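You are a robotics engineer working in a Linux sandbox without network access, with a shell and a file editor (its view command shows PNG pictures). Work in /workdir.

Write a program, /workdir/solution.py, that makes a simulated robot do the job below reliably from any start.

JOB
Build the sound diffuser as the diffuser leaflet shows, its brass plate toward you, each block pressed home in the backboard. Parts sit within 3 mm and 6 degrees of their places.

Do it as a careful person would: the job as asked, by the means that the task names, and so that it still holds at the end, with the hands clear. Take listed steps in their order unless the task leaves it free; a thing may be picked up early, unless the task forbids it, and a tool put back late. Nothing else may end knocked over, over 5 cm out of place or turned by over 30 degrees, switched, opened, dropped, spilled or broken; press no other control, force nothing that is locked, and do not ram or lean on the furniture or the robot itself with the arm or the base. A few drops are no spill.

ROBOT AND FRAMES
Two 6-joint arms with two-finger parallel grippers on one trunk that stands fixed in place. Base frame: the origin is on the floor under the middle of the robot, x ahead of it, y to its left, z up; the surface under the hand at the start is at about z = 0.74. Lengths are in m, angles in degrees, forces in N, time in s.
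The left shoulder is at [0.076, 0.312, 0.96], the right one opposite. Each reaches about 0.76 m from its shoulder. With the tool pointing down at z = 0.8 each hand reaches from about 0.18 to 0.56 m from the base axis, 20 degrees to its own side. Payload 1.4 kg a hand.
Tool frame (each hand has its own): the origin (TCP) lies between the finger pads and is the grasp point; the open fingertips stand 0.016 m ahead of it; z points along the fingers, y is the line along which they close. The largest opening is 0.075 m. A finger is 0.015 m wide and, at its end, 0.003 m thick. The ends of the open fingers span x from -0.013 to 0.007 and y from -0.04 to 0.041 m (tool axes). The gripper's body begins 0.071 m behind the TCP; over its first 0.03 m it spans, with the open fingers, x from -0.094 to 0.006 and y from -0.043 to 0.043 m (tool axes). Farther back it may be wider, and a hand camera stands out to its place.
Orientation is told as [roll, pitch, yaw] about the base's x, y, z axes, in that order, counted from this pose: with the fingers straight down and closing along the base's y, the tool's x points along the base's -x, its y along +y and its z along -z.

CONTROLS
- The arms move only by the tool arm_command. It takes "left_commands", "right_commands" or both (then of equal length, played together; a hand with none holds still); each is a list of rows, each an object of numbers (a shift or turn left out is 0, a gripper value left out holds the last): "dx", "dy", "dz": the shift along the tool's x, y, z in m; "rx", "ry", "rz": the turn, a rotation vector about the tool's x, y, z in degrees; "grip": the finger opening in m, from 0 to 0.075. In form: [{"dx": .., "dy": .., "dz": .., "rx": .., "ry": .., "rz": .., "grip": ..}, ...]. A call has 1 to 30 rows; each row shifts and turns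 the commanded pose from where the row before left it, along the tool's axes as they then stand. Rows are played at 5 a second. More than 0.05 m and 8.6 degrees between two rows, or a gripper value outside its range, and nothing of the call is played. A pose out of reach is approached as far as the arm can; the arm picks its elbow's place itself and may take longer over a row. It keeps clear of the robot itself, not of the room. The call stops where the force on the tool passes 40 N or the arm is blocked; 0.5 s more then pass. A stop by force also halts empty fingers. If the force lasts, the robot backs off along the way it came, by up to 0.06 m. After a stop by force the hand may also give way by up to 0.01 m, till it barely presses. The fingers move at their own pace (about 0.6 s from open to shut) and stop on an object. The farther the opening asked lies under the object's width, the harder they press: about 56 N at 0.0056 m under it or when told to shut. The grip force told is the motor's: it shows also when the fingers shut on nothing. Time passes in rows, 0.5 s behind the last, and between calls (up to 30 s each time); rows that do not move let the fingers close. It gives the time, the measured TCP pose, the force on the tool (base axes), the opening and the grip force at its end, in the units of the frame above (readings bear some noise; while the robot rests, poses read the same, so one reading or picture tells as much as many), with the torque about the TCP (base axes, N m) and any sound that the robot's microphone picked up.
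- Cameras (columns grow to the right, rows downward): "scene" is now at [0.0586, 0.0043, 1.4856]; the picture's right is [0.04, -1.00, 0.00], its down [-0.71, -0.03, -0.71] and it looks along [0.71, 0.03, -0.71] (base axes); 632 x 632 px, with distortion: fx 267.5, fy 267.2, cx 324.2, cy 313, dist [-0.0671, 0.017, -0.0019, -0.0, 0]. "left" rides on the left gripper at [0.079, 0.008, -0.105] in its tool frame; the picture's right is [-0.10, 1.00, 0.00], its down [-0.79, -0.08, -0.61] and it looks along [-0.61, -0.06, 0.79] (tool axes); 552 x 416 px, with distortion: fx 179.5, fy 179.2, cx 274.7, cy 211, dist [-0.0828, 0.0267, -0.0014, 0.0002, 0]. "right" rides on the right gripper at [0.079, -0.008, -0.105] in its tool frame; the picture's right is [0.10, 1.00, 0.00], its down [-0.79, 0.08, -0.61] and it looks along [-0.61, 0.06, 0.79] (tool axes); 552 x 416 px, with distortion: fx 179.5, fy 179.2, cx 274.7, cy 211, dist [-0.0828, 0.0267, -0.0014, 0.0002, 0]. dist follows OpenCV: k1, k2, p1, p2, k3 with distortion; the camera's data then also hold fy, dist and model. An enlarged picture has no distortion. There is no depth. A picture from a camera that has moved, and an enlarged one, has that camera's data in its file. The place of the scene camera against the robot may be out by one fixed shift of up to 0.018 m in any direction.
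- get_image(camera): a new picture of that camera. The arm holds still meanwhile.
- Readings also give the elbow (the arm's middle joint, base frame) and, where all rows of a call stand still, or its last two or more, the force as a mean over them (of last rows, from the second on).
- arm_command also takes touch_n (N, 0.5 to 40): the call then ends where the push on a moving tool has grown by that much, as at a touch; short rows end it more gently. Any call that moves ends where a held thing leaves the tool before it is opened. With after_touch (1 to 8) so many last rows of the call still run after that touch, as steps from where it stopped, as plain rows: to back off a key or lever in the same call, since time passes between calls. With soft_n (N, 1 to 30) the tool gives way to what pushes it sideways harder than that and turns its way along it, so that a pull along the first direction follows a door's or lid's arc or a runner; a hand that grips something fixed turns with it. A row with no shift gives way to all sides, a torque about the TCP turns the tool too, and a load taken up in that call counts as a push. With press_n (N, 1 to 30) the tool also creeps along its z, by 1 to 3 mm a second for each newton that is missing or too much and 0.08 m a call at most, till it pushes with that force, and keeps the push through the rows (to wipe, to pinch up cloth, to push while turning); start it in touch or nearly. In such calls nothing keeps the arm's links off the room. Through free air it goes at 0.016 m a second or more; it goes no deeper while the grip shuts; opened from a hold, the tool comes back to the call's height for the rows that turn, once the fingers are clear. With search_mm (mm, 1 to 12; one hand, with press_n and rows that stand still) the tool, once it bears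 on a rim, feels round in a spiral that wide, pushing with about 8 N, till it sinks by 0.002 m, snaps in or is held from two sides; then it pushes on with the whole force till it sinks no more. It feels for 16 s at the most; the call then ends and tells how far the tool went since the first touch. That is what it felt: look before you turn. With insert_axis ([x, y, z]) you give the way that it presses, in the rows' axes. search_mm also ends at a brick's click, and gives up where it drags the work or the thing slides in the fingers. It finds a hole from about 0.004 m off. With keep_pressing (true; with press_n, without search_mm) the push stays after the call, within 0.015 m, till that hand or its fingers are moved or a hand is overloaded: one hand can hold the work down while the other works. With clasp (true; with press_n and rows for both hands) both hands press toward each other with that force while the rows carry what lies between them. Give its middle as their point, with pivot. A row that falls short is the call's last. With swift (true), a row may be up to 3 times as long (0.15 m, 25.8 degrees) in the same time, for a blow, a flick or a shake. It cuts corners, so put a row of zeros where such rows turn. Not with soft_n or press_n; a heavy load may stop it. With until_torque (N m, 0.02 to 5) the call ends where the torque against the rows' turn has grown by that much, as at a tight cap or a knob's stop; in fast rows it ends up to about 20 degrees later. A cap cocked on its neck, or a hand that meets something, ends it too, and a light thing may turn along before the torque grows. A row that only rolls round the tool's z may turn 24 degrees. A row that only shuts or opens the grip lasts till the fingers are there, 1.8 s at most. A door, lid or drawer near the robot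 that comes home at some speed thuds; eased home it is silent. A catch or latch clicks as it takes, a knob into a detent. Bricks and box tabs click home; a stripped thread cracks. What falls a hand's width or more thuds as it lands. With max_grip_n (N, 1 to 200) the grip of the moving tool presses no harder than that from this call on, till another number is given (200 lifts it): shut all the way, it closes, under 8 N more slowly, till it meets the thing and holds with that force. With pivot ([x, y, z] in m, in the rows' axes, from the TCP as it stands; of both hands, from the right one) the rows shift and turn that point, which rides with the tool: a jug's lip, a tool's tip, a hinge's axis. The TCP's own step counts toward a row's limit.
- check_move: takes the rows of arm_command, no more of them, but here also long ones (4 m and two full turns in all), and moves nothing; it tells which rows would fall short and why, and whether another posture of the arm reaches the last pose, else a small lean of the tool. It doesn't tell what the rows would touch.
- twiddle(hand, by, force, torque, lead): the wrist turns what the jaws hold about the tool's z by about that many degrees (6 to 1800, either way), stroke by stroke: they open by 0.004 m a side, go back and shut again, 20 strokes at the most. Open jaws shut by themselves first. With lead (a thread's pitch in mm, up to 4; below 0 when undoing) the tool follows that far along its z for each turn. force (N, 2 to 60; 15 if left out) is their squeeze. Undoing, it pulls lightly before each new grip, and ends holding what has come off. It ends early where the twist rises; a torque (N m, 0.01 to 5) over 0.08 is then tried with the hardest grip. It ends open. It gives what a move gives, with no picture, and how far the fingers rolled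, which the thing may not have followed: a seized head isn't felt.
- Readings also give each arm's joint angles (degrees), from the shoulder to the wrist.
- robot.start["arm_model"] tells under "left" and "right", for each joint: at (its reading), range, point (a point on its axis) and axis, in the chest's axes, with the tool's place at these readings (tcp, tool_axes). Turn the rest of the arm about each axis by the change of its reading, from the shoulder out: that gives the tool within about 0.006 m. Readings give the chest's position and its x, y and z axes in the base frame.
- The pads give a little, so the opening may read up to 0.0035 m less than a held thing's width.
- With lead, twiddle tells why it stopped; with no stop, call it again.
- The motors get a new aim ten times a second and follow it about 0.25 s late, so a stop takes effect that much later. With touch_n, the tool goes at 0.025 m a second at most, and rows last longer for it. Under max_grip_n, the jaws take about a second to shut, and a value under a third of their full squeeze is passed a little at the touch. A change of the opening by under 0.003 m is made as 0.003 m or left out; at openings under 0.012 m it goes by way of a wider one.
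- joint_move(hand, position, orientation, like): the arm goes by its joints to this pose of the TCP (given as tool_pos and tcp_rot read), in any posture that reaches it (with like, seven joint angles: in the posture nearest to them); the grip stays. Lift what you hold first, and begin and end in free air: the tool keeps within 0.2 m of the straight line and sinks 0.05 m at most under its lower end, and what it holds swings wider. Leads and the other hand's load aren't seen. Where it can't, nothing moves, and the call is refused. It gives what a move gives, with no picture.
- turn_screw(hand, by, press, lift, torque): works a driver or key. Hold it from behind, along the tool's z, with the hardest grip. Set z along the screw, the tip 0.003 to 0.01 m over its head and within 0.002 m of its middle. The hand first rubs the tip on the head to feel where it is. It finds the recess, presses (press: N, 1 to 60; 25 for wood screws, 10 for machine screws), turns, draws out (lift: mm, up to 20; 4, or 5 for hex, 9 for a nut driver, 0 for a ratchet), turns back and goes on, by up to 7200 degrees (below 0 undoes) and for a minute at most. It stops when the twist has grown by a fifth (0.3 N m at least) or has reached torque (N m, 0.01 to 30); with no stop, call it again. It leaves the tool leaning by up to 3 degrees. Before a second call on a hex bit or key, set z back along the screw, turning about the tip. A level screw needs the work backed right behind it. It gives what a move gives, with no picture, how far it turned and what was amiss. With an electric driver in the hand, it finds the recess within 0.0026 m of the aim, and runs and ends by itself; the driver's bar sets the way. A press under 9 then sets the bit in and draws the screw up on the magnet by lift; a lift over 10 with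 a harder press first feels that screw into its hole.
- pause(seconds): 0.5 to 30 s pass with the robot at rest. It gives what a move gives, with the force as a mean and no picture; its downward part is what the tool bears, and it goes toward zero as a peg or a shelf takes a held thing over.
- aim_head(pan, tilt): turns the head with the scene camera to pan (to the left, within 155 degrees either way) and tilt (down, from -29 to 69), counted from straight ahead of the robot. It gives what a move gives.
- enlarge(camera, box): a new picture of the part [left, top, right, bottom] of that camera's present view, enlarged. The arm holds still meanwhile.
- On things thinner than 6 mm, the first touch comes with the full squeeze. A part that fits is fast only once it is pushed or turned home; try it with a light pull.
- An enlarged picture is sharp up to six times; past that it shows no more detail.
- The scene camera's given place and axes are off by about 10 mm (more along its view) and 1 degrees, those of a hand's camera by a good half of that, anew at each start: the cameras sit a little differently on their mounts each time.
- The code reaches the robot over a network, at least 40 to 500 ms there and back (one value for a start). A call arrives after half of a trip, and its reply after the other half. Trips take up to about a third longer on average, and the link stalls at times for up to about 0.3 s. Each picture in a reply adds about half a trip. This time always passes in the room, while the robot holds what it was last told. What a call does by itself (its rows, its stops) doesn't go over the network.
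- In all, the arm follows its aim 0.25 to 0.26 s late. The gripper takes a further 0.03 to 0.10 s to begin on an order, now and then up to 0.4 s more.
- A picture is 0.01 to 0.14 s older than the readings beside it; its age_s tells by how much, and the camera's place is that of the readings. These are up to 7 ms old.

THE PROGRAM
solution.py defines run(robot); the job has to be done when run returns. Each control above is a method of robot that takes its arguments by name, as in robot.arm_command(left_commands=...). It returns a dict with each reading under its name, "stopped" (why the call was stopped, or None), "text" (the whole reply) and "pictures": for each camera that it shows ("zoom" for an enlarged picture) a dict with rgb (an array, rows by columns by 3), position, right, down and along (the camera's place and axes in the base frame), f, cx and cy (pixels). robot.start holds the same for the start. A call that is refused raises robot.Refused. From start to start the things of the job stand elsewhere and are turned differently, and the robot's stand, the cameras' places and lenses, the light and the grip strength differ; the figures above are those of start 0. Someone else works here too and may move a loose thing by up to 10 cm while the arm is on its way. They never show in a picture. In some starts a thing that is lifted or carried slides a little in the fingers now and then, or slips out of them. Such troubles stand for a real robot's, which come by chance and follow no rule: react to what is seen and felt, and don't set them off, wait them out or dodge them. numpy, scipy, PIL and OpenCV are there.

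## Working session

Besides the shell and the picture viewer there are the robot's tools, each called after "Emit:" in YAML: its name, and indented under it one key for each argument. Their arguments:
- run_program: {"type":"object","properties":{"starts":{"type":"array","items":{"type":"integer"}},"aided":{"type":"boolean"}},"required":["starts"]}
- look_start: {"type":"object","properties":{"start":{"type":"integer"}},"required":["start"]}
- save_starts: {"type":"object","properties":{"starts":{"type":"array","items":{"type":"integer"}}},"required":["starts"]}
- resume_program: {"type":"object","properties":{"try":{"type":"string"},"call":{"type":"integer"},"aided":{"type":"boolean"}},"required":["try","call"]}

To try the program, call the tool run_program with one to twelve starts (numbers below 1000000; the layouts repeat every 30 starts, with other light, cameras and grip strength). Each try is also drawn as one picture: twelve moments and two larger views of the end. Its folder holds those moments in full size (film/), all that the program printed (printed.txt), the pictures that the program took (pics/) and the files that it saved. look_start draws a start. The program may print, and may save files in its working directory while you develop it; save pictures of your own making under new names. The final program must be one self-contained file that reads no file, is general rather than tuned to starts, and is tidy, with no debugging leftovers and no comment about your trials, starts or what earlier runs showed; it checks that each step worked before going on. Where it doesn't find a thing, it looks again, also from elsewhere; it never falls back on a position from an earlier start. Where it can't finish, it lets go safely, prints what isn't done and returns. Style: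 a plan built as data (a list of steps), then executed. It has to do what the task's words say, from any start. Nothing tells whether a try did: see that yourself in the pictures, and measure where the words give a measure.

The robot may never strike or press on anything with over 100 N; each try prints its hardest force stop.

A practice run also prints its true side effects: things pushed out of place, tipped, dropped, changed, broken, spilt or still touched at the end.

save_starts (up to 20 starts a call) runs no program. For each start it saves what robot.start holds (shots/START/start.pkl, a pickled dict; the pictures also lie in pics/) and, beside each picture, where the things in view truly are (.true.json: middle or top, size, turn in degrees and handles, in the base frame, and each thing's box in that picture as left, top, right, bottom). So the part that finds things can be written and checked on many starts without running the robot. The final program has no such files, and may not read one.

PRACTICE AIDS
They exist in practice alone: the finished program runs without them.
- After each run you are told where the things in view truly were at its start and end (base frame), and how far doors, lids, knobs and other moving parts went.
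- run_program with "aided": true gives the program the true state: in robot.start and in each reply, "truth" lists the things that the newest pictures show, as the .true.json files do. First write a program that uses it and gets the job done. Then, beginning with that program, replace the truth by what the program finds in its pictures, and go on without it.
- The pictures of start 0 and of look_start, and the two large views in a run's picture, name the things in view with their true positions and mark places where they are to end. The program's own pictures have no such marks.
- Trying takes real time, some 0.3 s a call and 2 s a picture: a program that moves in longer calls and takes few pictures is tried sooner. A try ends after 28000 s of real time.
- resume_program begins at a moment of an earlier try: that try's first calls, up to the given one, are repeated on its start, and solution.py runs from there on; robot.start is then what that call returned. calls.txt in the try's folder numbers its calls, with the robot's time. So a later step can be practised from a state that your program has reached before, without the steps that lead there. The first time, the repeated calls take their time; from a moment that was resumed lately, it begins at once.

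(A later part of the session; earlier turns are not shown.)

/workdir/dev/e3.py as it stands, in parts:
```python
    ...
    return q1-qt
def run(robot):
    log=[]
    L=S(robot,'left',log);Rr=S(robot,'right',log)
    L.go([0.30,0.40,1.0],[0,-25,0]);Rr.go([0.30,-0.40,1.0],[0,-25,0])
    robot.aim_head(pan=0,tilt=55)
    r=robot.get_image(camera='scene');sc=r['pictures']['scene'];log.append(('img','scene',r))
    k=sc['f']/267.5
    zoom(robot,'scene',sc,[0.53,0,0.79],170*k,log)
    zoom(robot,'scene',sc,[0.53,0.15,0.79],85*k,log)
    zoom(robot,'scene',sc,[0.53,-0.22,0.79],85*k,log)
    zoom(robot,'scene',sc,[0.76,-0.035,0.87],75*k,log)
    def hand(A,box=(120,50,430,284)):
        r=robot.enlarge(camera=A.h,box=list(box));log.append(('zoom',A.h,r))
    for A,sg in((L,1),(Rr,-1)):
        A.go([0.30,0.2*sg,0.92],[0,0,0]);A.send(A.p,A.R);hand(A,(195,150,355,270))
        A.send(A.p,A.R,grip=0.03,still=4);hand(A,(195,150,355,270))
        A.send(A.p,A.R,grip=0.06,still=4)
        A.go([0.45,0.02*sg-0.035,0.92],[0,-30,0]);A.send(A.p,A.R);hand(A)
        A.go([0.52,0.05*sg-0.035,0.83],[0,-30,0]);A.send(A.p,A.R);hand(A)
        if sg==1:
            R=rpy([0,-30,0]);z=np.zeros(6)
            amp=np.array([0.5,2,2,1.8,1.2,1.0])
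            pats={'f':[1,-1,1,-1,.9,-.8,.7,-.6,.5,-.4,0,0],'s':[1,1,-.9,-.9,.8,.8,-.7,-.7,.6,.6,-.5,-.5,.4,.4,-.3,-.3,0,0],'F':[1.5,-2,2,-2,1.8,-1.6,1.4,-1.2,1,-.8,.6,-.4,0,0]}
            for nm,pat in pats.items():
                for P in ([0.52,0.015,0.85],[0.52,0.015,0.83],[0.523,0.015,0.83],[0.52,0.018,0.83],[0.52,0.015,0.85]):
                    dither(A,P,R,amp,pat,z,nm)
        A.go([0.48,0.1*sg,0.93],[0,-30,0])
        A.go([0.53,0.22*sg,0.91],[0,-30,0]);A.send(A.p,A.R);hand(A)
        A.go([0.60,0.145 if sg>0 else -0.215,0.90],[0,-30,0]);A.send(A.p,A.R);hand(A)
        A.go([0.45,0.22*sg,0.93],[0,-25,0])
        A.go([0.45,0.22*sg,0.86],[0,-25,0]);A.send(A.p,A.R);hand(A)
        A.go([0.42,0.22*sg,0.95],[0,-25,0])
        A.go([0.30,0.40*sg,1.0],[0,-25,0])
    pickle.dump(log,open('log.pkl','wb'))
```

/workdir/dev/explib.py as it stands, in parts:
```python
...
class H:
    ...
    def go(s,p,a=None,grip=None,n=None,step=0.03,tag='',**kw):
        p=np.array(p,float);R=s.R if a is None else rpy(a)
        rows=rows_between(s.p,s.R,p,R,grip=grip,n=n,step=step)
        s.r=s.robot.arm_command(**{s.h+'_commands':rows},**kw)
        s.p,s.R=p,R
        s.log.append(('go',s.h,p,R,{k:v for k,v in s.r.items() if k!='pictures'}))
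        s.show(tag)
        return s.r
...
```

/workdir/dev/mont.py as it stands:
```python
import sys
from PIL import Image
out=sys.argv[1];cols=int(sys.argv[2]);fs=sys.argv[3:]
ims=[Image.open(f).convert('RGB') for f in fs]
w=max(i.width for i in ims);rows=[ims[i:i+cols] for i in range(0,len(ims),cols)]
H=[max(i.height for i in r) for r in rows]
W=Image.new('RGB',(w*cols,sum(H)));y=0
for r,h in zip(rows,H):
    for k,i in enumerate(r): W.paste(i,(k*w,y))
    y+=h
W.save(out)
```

Emit:
run_program:
  starts: [3,0]
  aided: true

```text
start 3: the program crashed; ended at 61 s after 32 calls; force stops 0; side effects: none; picture: runs/007_start3/film.png
truly, at the start (base frame, m): short block middle [0.45, 0.22, 0.768], turned -93.0 degrees; tall block middle [0.61, -0.29, 0.793], turned -93.0 degrees; medium block middle [0.53, -0.215, 0.781], turned -91.0 degrees; tall block middle [0.51, 0.295, 0.793], turned -90.0 degrees; short block middle [0.45, -0.215, 0.768], turned -89.0 degrees; medium block middle [0.45, 0.145, 0.781], turned -83.0 degrees; extra tall block middle [0.53, 0.22, 0.806], turned -86.0 degrees; short block middle [0.53, 0.145, 0.768], turned -88.0 degrees; extra tall block middle [0.51, -0.365, 0.806], turned -83.0 degrees; tall block middle [0.45, -0.29, 0.793], turned -94.0 degrees; short block middle [0.61, 0.145, 0.768], turned -95.0 degrees; extra tall block middle [0.61, 0.22, 0.806], turned -88.0 degrees; medium block middle [0.61, -0.215, 0.781], turned -96.0 degrees; tall block middle [0.53, -0.29, 0.793], turned -97.0 degrees; diffuser backboard middle [0.52, -0.035, 0.761], turned -90.0 degrees; diffuser tray middle [0.56, -0.035, 0.751], turned -90.0 degrees
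truly, at the end (base frame, m): short block middle [0.45, 0.22, 0.768], turned -93.0 degrees; tall block middle [0.61, -0.29, 0.793], turned -93.0 degrees; medium block middle [0.53, -0.215, 0.781], turned -91.0 degrees; tall block middle [0.51, 0.295, 0.793], turned -90.0 degrees; short block middle [0.45, -0.215, 0.768], turned -89.0 degrees; medium block middle [0.45, 0.145, 0.781], turned -83.0 degrees; extra tall block middle [0.53, 0.22, 0.806], turned -86.0 degrees; short block middle [0.53, 0.145, 0.768], turned -88.0 degrees; extra tall block middle [0.51, -0.365, 0.806], turned -83.0 degrees; tall block middle [0.45, -0.29, 0.793], turned -94.0 degrees; short block middle [0.61, 0.145, 0.768], turned -95.0 degrees; extra tall block middle [0.61, 0.22, 0.806], turned -88.0 degrees; medium block middle [0.61, -0.215, 0.781], turned -96.0 degrees; tall block middle [0.53, -0.29, 0.793], turned -97.0 degrees; diffuser backboard middle [0.52, -0.035, 0.761], turned -90.0 degrees; diffuser tray middle [0.56, -0.035, 0.751], turned -90.0 degrees
truly, parts that move: reel deck zero button slides from 0 (shut) to 2 (open) mm: -0 at the start, -0 to -0 on the way, -0 at the end
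 t 2.0 cmd [0.3 0.4 1. ] pos [0.2981, 0.3999, 1.0007] [0.3, -23.1, 2.3] F [0.9, 0.7, 1.7] q [-24.7, -13.9, 0.0, 112.4, 59.9, 81.6, -20.8] gap 0.0749 0.1 None []
 t 3.7 cmd [ 0.3 -0.4  1. ] pos [0.295, -0.4032, 1.0007] [-0.5, -23.1, 0.4] F [0.6, -0.2, 0.8] q [-25.9, -14.1, 0.0, 112.4, 60.5, 80.4, -24.4] gap 0.0749 0.1 None []
 t 8.4 cmd [0.3  0.2  0.92] pos [0.2998, 0.2057, 0.9188] [-0.1, -0.8, -1.4] F [-1.2, -0.2, -0.7] q [18.7, 6.8, 0.0, 111.3, 61.1, 90.1, 17.3] gap 0.0749 0.1 None []
 t 16.4 cmd [ 0.45  -0.015  0.92 ] pos [0.4427, -0.0115, 0.9227] [-0.4, -28.7, -0.9] F [-2.0, 1.3, -0.4] q [42.2, 37.5, 0.0, 68.9, 51.0, 108.2, 37.6] gap 0.06 0.0 None []
 t 19.4 cmd [0.52  0.015 0.83 ] pos [0.5103, 0.0208, 0.8321] [1.2, -28.8, 0.1] F [-2.0, 1.9, -0.1] q [34.7, 50.2, 0.0, 67.7, 38.4, 107.0, 31.5] gap 0.06 0.1 None []
f err mm [-2.8  0.6 -3.4] qerr [ 0.14 -0.24  1.15 -0.58  0.13  0.21] None
f err mm [-1.7 -0.5  6.3] qerr [ 0.18 -1.24  0.96 -0.23  0.17  0.19] None
f err mm [ 1.2 -2.8  9.9] qerr [ 0.22 -1.43  0.78 -0.8   0.21  0.2 ] None
f err mm [-2.7  2.7 -1.9] qerr [-0.05 -0.32  0.89 -0.04  0.08  0.01] None
f err mm [ 1.4  0.3 -2.8] qerr [-0.09  0.22  0.32 -0.77  0.02 -0.23] None
s err mm [-3.4  2.6 -5.7] qerr [-0.05 -0.02  1.12 -0.28 -0.04  0.19] None
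s err mm [-3.2  2.  -6.6] qerr [-0.02  0.23  0.91 -0.35 -0.11  0.03] None
s err mm [ 1.7 -1.6  3.3] qerr [ 0.05  0.07 -0.79  0.39  0.05  0.03] None
s err mm [1.  0.  0.5] qerr [-0.14  0.12 -0.35  0.15 -0.33 -0.23] None
s err mm [-1.7  3.4 -2.9] qerr [-0.17  0.21  0.06  0.61  0.05 -0.17] None
F err mm [ 2.7  0.8 -1.6] qerr [-0.19  1.09 -1.73  1.04  0.07 -0.31] None
Traceback (most recent call last):
  File "solution.py", line 130, in run
    dither(A,P,R,amp,pat,z,nm)
    ~~~~~~^^^^^^^^^^^^^^^^^^^^
  File "solution.py", line 101, in dither
    s.r=s.robot.arm_command(**{s.h+'_commands':rows},swift=True);s.p,s.R=pc,Rc
        ~~~~~~~~~~~~~~~~~~~^^^^^^^^^^^^^^^^^^^^^^^^^^^^^^^^^^^^^
Refused: row 3 steps farther than a row can; nothing moved

start 0: the program crashed; ended at 57 s after 32 calls; force stops 0; side effects: none; picture: runs/007_start0/film.png
truly, at the start (base frame, m): short block middle [0.45, 0.22, 0.768], turned -93.0 degrees; tall block middle [0.61, -0.29, 0.793], turned -93.0 degrees; medium block middle [0.53, -0.215, 0.781], turned -91.0 degrees; tall block middle [0.51, 0.295, 0.793], turned -90.0 degrees; short block middle [0.45, -0.215, 0.768], turned -89.0 degrees; medium block middle [0.45, 0.145, 0.781], turned -83.0 degrees; extra tall block middle [0.53, 0.22, 0.806], turned -86.0 degrees; short block middle [0.53, 0.145, 0.768], turned -88.0 degrees; extra tall block middle [0.51, -0.365, 0.806], turned -83.0 degrees; tall block middle [0.45, -0.29, 0.793], turned -94.0 degrees; short block middle [0.61, 0.145, 0.768], turned -95.0 degrees; extra tall block middle [0.61, 0.22, 0.806], turned -88.0 degrees; medium block middle [0.61, -0.215, 0.781], turned -96.0 degrees; tall block middle [0.53, -0.29, 0.793], turned -97.0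 degrees; reel deck zero button middle [0.258, 0.625, 0.894], slid to -0.0 (shut 0.0, open 0.002); reel deck stop button middle [0.216, 0.625, 0.894], slid to -0.0 (shut 0.0, open 0.002)
truly, at the end (base frame, m): short block middle [0.45, 0.22, 0.768], turned -93.0 degrees; tall block middle [0.61, -0.29, 0.793], turned -93.0 degrees; medium block middle [0.53, -0.215, 0.781], turned -91.0 degrees; tall block middle [0.51, 0.295, 0.793], turned -90.0 degrees; short block middle [0.45, -0.215, 0.768], turned -89.0 degrees; medium block middle [0.45, 0.145, 0.781], turned -83.0 degrees; extra tall block middle [0.53, 0.22, 0.806], turned -86.0 degrees; short block middle [0.53, 0.145, 0.768], turned -88.0 degrees; extra tall block middle [0.51, -0.365, 0.806], turned -83.0 degrees; tall block middle [0.45, -0.29, 0.793], turned -94.0 degrees; short block middle [0.61, 0.145, 0.768], turned -95.0 degrees; extra tall block middle [0.61, 0.22, 0.806], turned -88.0 degrees; medium block middle [0.61, -0.215, 0.781], turned -96.0 degrees; tall block middle [0.53, -0.29, 0.793], turned -97.0 degrees; diffuser backboard middle [0.52, -0.035, 0.761], turned -90.0 degrees; diffuser tray middle [0.56, -0.035, 0.751], turned -90.0 degrees
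truly, parts that move: reel deck zero button slides from 0 (shut) to 2 (open) mm: -0 at the start, -0 to -0 on the way, -0 at the end; reel deck stop button slides from 0 (shut) to 2 (open) mm: -0 at the start, -0 to -0 on the way, -0 at the end
 t 1.7 cmd [0.3 0.4 1. ] pos [0.2931, 0.4038, 0.9995] [0.4, -22.6, -0.9] F [0.9, 1.5, 1.0] q [-26.1, -13.9, 0.0, 112.4, 60.9, 80.3, -25.2] gap 0.0749 0.1 None []
 t 3.3 cmd [ 0.3 -0.4  1. ] pos [0.2919, -0.4029, 1.0006] [-0.3, -22.3, 0.3] F [1.0, -0.2, 0.7] q [-26.0, -13.9, 0.0, 112.2, 61.5, 80.6, -24.5] gap 0.0749 0.1 None []
 t 7.1 cmd [0.3  0.2  0.92] pos [0.2994, 0.2026, 0.9199] [-0.1, -0.9, -1.5] F [-0.9, 0.4, -1.7] q [19.3, 6.9, 0.0, 110.9, 61.3, 90.1, 17.8] gap 0.0749 0.0 None []
 t 14.4 cmd [ 0.45  -0.015  0.92 ] pos [0.4444, -0.0128, 0.9241] [-0.6, -29.0, -0.7] F [-2.7, 1.6, -0.8] q [42.2, 37.7, 0.0, 68.3, 51.1, 108.3, 37.7] gap 0.0595 0.1 None []
 t 17.0 cmd [0.52  0.015 0.83 ] pos [0.5107, 0.0207, 0.8329] [1.3, -28.9, 0.5] F [-2.2, 2.5, -0.9] q [34.7, 50.4, 0.0, 67.4, 38.7, 107.3, 31.9] gap 0.0595 0.0 None []
f err mm [-0.2 -0.6 -0.2] qerr [ 0.13 -0.05  0.18 -0.19  0.29  0.35] None
f err mm [ 1.  -2.2  7.9] qerr [ 0.18 -0.59 -0.56  0.56  0.22  0.32] None
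f err mm [-1.7 -1.5  4. ] qerr [ 0.27 -0.72  0.48 -0.01  0.18  0.33] None
f err mm [-3.7  1.  -6.2] qerr [0.18 0.41 0.45 0.11 0.2  0.17] None
f err mm [-0.6  1.  -9.1] qerr [-0.03  0.88  0.33 -0.58  0.03 -0.11] None
s err mm [-1.8  1.5 -3.3] qerr [-0.09  0.03  0.57 -0.14 -0.25 -0.21] None
s err mm [-3.9  1.5 -4.7] qerr [ 0.09  0.04  0.79 -0.03 -0.06 -0.04] None
s err mm [-0.6 -1.1  0.7] qerr [ 0.14 -0.13  0.1  -0.05  0.07  0.19] None
s err mm [-1.7 -0.7 -2. ] qerr [ 0.15  0.42 -0.48  0.65 -0.02  0.12] None
s err mm [-1.1  0.2 -4.8] qerr [-0.    0.5   0.05 -0.05 -0.17 -0.03] None
F err mm [-0.5  0.4 -2.2] qerr [ 0.02  0.11  0.27 -0.24  0.04 -0.12] None
Traceback (most recent call last):
  File "solution.py", line 130, in run
    dither(A,P,R,amp,pat,z,nm)
    ~~~~~~^^^^^^^^^^^^^^^^^^^^
  File "solution.py", line 101, in dither
    s.r=s.robot.arm_command(**{s.h+'_commands':rows},swift=True);s.p,s.R=pc,Rc
        ~~~~~~~~~~~~~~~~~~~^^^^^^^^^^^^^^^^^^^^^^^^^^^^^^^^^^^^^
Refused: row 3 steps farther than a row can; nothing moved
```

```bash
cd /workdir; ls runs; for d in runs/007* runs/008*; do grep qerr $d/printed.txt; done
```

```text
002_start1
004_start0
005_start0
006_start3
007_start0
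007_start3
f err mm [-0.2 -0.6 -0.2] qerr [ 0.13 -0.05  0.18 -0.19  0.29  0.35] None
f err mm [ 1.  -2.2  7.9] qerr [ 0.18 -0.59 -0.56  0.56  0.22  0.32] None
f err mm [-1.7 -1.5  4. ] qerr [ 0.27 -0.72  0.48 -0.01  0.18  0.33] None
f err mm [-3.7  1.  -6.2] qerr [0.18 0.41 0.45 0.11 0.2  0.17] None
f err mm [-0.6  1.  -9.1] qerr [-0.03  0.88  0.33 -0.58  0.03 -0.11] None
s err mm [-1.8  1.5 -3.3] qerr [-0.09  0.03  0.57 -0.14 -0.25 -0.21] None
s err mm [-3.9  1.5 -4.7] qerr [ 0.09  0.04  0.79 -0.03 -0.06 -0.04] None
s err mm [-0.6 -1.1  0.7] qerr [ 0.14 -0.13  0.1  -0.05  0.07  0.19] None
s err mm [-1.7 -0.7 -2. ] qerr [ 0.15  0.42 -0.48  0.65 -0.02  0.12] None
s err mm [-1.1  0.2 -4.8] qerr [-0.    0.5   0.05 -0.05 -0.17 -0.03] None
F err mm [-0.5  0.4 -2.2] qerr [ 0.02  0.11  0.27 -0.24  0.04 -0.12] None
f err mm [-2.8  0.6 -3.4] qerr [ 0.14 -0.24  1.15 -0.58  0.13  0.21] None
f err mm [-1.7 -0.5  6.3] qerr [ 0.18 -1.24  0.96 -0.23  0.17  0.19] None
f err mm [ 1.2 -2.8  9.9] qerr [ 0.22 -1.43  0.78 -0.8   0.21  0.2 ] None
f err mm [-2.7  2.7 -1.9] qerr [-0.05 -0.32  0.89 -0.04  0.08  0.01] None
f err mm [ 1.4  0.3 -2.8] qerr [-0.09  0.22  0.32 -0.77  0.02 -0.23] None
s err mm [-3.4  2.6 -5.7] qerr [-0.05 -0.02  1.12 -0.28 -0.04  0.19] None
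s err mm [-3.2  2.  -6.6] qerr [-0.02  0.23  0.91 -0.35 -0.11  0.03] None
s err mm [ 1.7 -1.6  3.3] qerr [ 0.05  0.07 -0.79  0.39  0.05  0.03] None
s err mm [1.  0.  0.5] qerr [-0.14  0.12 -0.35  0.15 -0.33 -0.23] None
s err mm [-1.7  3.4 -2.9] qerr [-0.17  0.21  0.06  0.61  0.05 -0.17] None
F err mm [ 2.7  0.8 -1.6] qerr [-0.19  1.09 -1.73  1.04  0.07 -0.31] Nonegrep: runs/008*/printed.txt: No such file or directory
```

```bash
cd /workdir; python3 - <<'EOF'
s=open('dev/e3.py').read()
a=s.index("        if sg==1:\n");b=s.index("        A.go([0.48,0.1*sg,0.93]")
s=s[:a]+s[b:]
s=s[s.index('def run'):]
s=s.replace("def run(robot):\n    log=[]","def run(robot):\n    log=[('start',robot.start)]\n    H.show=lambda s,tag='':None")
open('dev/e3.py','w').write(s)
EOF
cat dev/explib.py dev/explib2.py dev/e3.py > solution.py
```

```text
(no output)
```

Emit:
run_program:
  starts: [0,3,5,22]
  aided: true

```text
start 0: the program ran to its end; ended at 61 s after 58 calls; force stops 0; side effects: none; picture: runs/008_start0/film.png
truly, at the start (base frame, m): short block middle [0.45, 0.22, 0.768], turned -93.0 degrees; tall block middle [0.61, -0.29, 0.793], turned -93.0 degrees; medium block middle [0.53, -0.215, 0.781], turned -91.0 degrees; tall block middle [0.51, 0.295, 0.793], turned -90.0 degrees; short block middle [0.45, -0.215, 0.768], turned -89.0 degrees; medium block middle [0.45, 0.145, 0.781], turned -83.0 degrees; extra tall block middle [0.53, 0.22, 0.806], turned -86.0 degrees; short block middle [0.53, 0.145, 0.768], turned -88.0 degrees; extra tall block middle [0.51, -0.365, 0.806], turned -83.0 degrees; tall block middle [0.45, -0.29, 0.793], turned -94.0 degrees; short block middle [0.61, 0.145, 0.768], turned -95.0 degrees; extra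 tall block middle [0.61, 0.22, 0.806], turned -88.0 degrees; medium block middle [0.61, -0.215, 0.781], turned -96.0 degrees; tall block middle [0.53, -0.29, 0.793], turned -97.0 degrees; reel deck zero button middle [0.258, 0.625, 0.894], slid to -0.0 (shut 0.0, open 0.002); reel deck stop button middle [0.216, 0.625, 0.894], slid to -0.0 (shut 0.0, open 0.002)
truly, at the end (base frame, m): short block middle [0.45, 0.22, 0.768], turned -93.0 degrees; tall block middle [0.61, -0.29, 0.793], turned -93.0 degrees; medium block middle [0.53, -0.215, 0.781], turned -91.0 degrees; tall block middle [0.51, 0.295, 0.793], turned -90.0 degrees; short block middle [0.45, -0.215, 0.768], turned -89.0 degrees; medium block middle [0.45, 0.145, 0.781], turned -83.0 degrees; extra tall block middle [0.53, 0.22, 0.806], turned -86.0 degrees; short block middle [0.53, 0.145, 0.768], turned -88.0 degrees; extra tall block middle [0.51, -0.365, 0.806], turned -83.0 degrees; tall block middle [0.45, -0.29, 0.793], turned -94.0 degrees; short block middle [0.61, 0.145, 0.768], turned -95.0 degrees; extra tall block middle [0.61, 0.22, 0.806], turned -88.0 degrees; medium block middle [0.61, -0.215, 0.781], turned -96.0 degrees; tall block middle [0.53, -0.29, 0.793], turned -97.0 degrees; reel deck zero button middle [0.258, 0.625, 0.894], slid to -0.0 (shut 0.0, open 0.002); reel deck stop button middle [0.216, 0.625, 0.894], slid to -0.0 (shut 0.0, open 0.002)
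truly, parts that move: reel deck zero button slides from 0 (shut) to 2 (open) mm: -0 at the start, -0 to -0 on the way, -0 at the end; reel deck stop button slides from 0 (shut) to 2 (open) mm: -0 at the start, -0 to -0 on the way, -0 at the end

start 3: the program ran to its end; ended at 67 s after 58 calls; force stops 0; side effects: none; picture: runs/008_start3/film.png
truly, at the start (base frame, m): short block middle [0.45, 0.22, 0.768], turned -93.0 degrees; tall block middle [0.61, -0.29, 0.793], turned -93.0 degrees; medium block middle [0.53, -0.215, 0.781], turned -91.0 degrees; tall block middle [0.51, 0.295, 0.793], turned -90.0 degrees; short block middle [0.45, -0.215, 0.768], turned -89.0 degrees; medium block middle [0.45, 0.145, 0.781], turned -83.0 degrees; extra tall block middle [0.53, 0.22, 0.806], turned -86.0 degrees; short block middle [0.53, 0.145, 0.768], turned -88.0 degrees; extra tall block middle [0.51, -0.365, 0.806], turned -83.0 degrees; tall block middle [0.45, -0.29, 0.793], turned -94.0 degrees; short block middle [0.61, 0.145, 0.768], turned -95.0 degrees; extra tall block middle [0.61, 0.22, 0.806], turned -88.0 degrees; medium block middle [0.61, -0.215, 0.781], turned -96.0 degrees; tall block middle [0.53, -0.29, 0.793], turned -97.0 degrees; diffuser backboard middle [0.52, -0.035, 0.761], turned -90.0 degrees; diffuser tray middle [0.56, -0.035, 0.751], turned -90.0 degrees
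truly, at the end (base frame, m): short block middle [0.45, 0.22, 0.768], turned -93.0 degrees; tall block middle [0.61, -0.29, 0.793], turned -93.0 degrees; medium block middle [0.53, -0.215, 0.781], turned -91.0 degrees; tall block middle [0.51, 0.295, 0.793], turned -90.0 degrees; short block middle [0.45, -0.215, 0.768], turned -89.0 degrees; medium block middle [0.45, 0.145, 0.781], turned -83.0 degrees; extra tall block middle [0.53, 0.22, 0.806], turned -86.0 degrees; short block middle [0.53, 0.145, 0.768], turned -88.0 degrees; extra tall block middle [0.51, -0.365, 0.806], turned -83.0 degrees; tall block middle [0.45, -0.29, 0.793], turned -94.0 degrees; short block middle [0.61, 0.145, 0.768], turned -95.0 degrees; extra tall block middle [0.61, 0.22, 0.806], turned -88.0 degrees; medium block middle [0.61, -0.215, 0.781], turned -96.0 degrees; tall block middle [0.53, -0.29, 0.793], turned -97.0 degrees; reel deck zero button middle [0.258, 0.625, 0.894], slid to -0.0 (shut 0.0, open 0.002)
truly, parts that move: reel deck zero button slides from 0 (shut) to 2 (open) mm: -0 at the start, -0 to -0 on the way, -0 at the end

start 5: the program ran to its end; ended at 76 s after 58 calls; force stops 0; side effects: none; picture: runs/008_start5/film.png
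truly, at the start (base frame, m): short block middle [0.45, 0.22, 0.768], turned -93.0 degrees; tall block middle [0.61, -0.29, 0.793], turned -93.0 degrees; medium block middle [0.53, -0.215, 0.781], turned -91.0 degrees; tall block middle [0.51, 0.295, 0.793], turned -90.0 degrees; short block middle [0.45, -0.215, 0.768], turned -89.0 degrees; medium block middle [0.45, 0.145, 0.781], turned -83.0 degrees; extra tall block middle [0.53, 0.22, 0.806], turned -86.0 degrees; short block middle [0.53, 0.145, 0.768], turned -88.0 degrees; extra tall block middle [0.51, -0.365, 0.806], turned -83.0 degrees; tall block middle [0.45, -0.29, 0.793], turned -94.0 degrees; short block middle [0.61, 0.145, 0.768], turned -95.0 degrees; extra tall block middle [0.61, 0.22, 0.806], turned -88.0 degrees; medium block middle [0.61, -0.215, 0.781], turned -96.0 degrees; tall block middle [0.53, -0.29, 0.793], turned -97.0 degrees; diffuser backboard middle [0.52, -0.035, 0.761], turned -90.0 degrees; diffuser tray middle [0.56, -0.035, 0.751], turned -90.0 degrees
truly, at the end (base frame, m): short block middle [0.45, 0.22, 0.768], turned -93.0 degrees; tall block middle [0.61, -0.29, 0.793], turned -93.0 degrees; medium block middle [0.53, -0.215, 0.781], turned -91.0 degrees; tall block middle [0.51, 0.295, 0.793], turned -90.0 degrees; short block middle [0.45, -0.215, 0.768], turned -89.0 degrees; medium block middle [0.45, 0.145, 0.781], turned -83.0 degrees; extra tall block middle [0.53, 0.22, 0.806], turned -86.0 degrees; short block middle [0.53, 0.145, 0.768], turned -88.0 degrees; extra tall block middle [0.51, -0.365, 0.806], turned -83.0 degrees; tall block middle [0.45, -0.29, 0.793], turned -94.0 degrees; short block middle [0.61, 0.145, 0.768], turned -95.0 degrees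; extra tall block middle [0.61, 0.22, 0.806], turned -88.0 degrees; medium block middle [0.61, -0.215, 0.781], turned -96.0 degrees; tall block middle [0.53, -0.29, 0.793], turned -97.0 degrees; reel deck zero button middle [0.258, 0.625, 0.894], slid to -0.0 (shut 0.0, open 0.002); reel deck stop button middle [0.216, 0.625, 0.894], slid to -0.0 (shut 0.0, open 0.002)
truly, parts that move: reel deck zero button slides from 0 (shut) to 2 (open) mm: -0 at the start, -0 to -0 on the way, -0 at the end; reel deck stop button slides from 0 (shut) to 2 (open) mm: -0 at the start, -0 to -0 on the way, -0 at the end

start 22: the program ran to its end; ended at 69 s after 58 calls; force stops 0; side effects: none; picture: runs/008_start22/film.png
truly, at the start (base frame, m): short block middle [0.45, 0.22, 0.768], turned -93.0 degrees; tall block middle [0.61, -0.29, 0.793], turned -93.0 degrees; medium block middle [0.53, -0.215, 0.781], turned -91.0 degrees; tall block middle [0.51, 0.295, 0.793], turned -90.0 degrees; short block middle [0.45, -0.215, 0.768], turned -89.0 degrees; medium block middle [0.45, 0.145, 0.781], turned -83.0 degrees; extra tall block middle [0.53, 0.22, 0.806], turned -86.0 degrees; short block middle [0.53, 0.145, 0.768], turned -88.0 degrees; extra tall block middle [0.51, -0.365, 0.806], turned -83.0 degrees; tall block middle [0.45, -0.29, 0.793], turned -94.0 degrees; short block middle [0.61, 0.145, 0.768], turned -95.0 degrees; extra tall block middle [0.61, 0.22, 0.806], turned -88.0 degrees; medium block middle [0.61, -0.215, 0.781], turned -96.0 degrees; tall block middle [0.53, -0.29, 0.793], turned -97.0 degrees; reel deck zero button middle [0.258, 0.625, 0.894], slid to -0.0 (shut 0.0, open 0.002); reel deck stop button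 middle [0.216, 0.625, 0.894], slid to -0.0 (shut 0.0, open 0.002)
truly, at the end (base frame, m): short block middle [0.45, 0.22, 0.768], turned -93.0 degrees; tall block middle [0.61, -0.29, 0.793], turned -93.0 degrees; medium block middle [0.53, -0.215, 0.781], turned -91.0 degrees; tall block middle [0.51, 0.295, 0.793], turned -90.0 degrees; short block middle [0.45, -0.215, 0.768], turned -89.0 degrees; medium block middle [0.45, 0.145, 0.781], turned -83.0 degrees; extra tall block middle [0.53, 0.22, 0.806], turned -86.0 degrees; short block middle [0.53, 0.145, 0.768], turned -88.0 degrees; extra tall block middle [0.51, -0.365, 0.806], turned -83.0 degrees; tall block middle [0.45, -0.29, 0.793], turned -94.0 degrees; short block middle [0.61, 0.145, 0.768], turned -95.0 degrees; extra tall block middle [0.61, 0.22, 0.806], turned -88.0 degrees; medium block middle [0.61, -0.215, 0.781], turned -96.0 degrees; tall block middle [0.53, -0.29, 0.793], turned -97.0 degrees; reel deck zero button middle [0.258, 0.625, 0.894], slid to -0.0 (shut 0.0, open 0.002); reel deck stop button middle [0.216, 0.625, 0.894], slid to -0.0 (shut 0.0, open 0.002)
truly, parts that move: reel deck zero button slides from 0 (shut) to 2 (open) mm: -0 at the start, -0 to -0 on the way, -0 at the end; reel deck stop button slides from 0 (shut) to 2 (open) mm: -0 at the start, -0 to -0 on the way, -0 at the end
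```

```bash
cd /workdir; ls -d --time-style=full-iso -l runs/008*/log.pkl runs/008*/solution.py; ls runs/008_start3/pics/*zoom.png; P=runs/008_start3/pics; python3 dev/mont.py pics/m.png 3 $(ls $P/*zoom.png | sed -n '5,13p')
```

```text
-rw-r--r-- 1 agent agent 18394669 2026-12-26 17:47:26.756975738 +0000 runs/008_start0/log.pkl
-rw-r--r-- 1 agent agent     6217 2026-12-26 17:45:50.153725931 +0000 runs/008_start0/solution.py
-rw-r--r-- 1 agent agent 18394757 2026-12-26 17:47:33.652975990 +0000 runs/008_start22/log.pkl
-rw-r--r-- 1 agent agent     6217 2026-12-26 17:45:50.550372877 +0000 runs/008_start22/solution.py
-rw-r--r-- 1 agent agent 18391768 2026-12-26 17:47:27.424975762 +0000 runs/008_start3/log.pkl
-rw-r--r-- 1 agent agent     6217 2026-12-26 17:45:48.485929280 +0000 runs/008_start3/solution.py
-rw-r--r-- 1 agent agent 18393682 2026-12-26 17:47:36.816976105 +0000 runs/008_start5/log.pkl
-rw-r--r-- 1 agent agent     6217 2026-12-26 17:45:48.300972139 +0000 runs/008_start5/solution.py
runs/008_start3/pics/005_zoom.png
runs/008_start3/pics/006_zoom.png
runs/008_start3/pics/007_zoom.png
runs/008_start3/pics/008_zoom.png
runs/008_start3/pics/011_zoom.png
runs/008_start3/pics/014_zoom.png
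runs/008_start3/pics/019_zoom.png
runs/008_start3/pics/022_zoom.png
runs/008_start3/pics/027_zoom.png
runs/008_start3/pics/030_zoom.png
runs/008_start3/pics/035_zoom.png
runs/008_start3/pics/041_zoom.png
runs/008_start3/pics/044_zoom.png
runs/008_start3/pics/049_zoom.png
runs/008_start3/pics/052_zoom.png
runs/008_start3/pics/057_zoom.png
runs/008_start3/pics/060_zoom.png
runs/008_start3/pics/065_zoom.png
```

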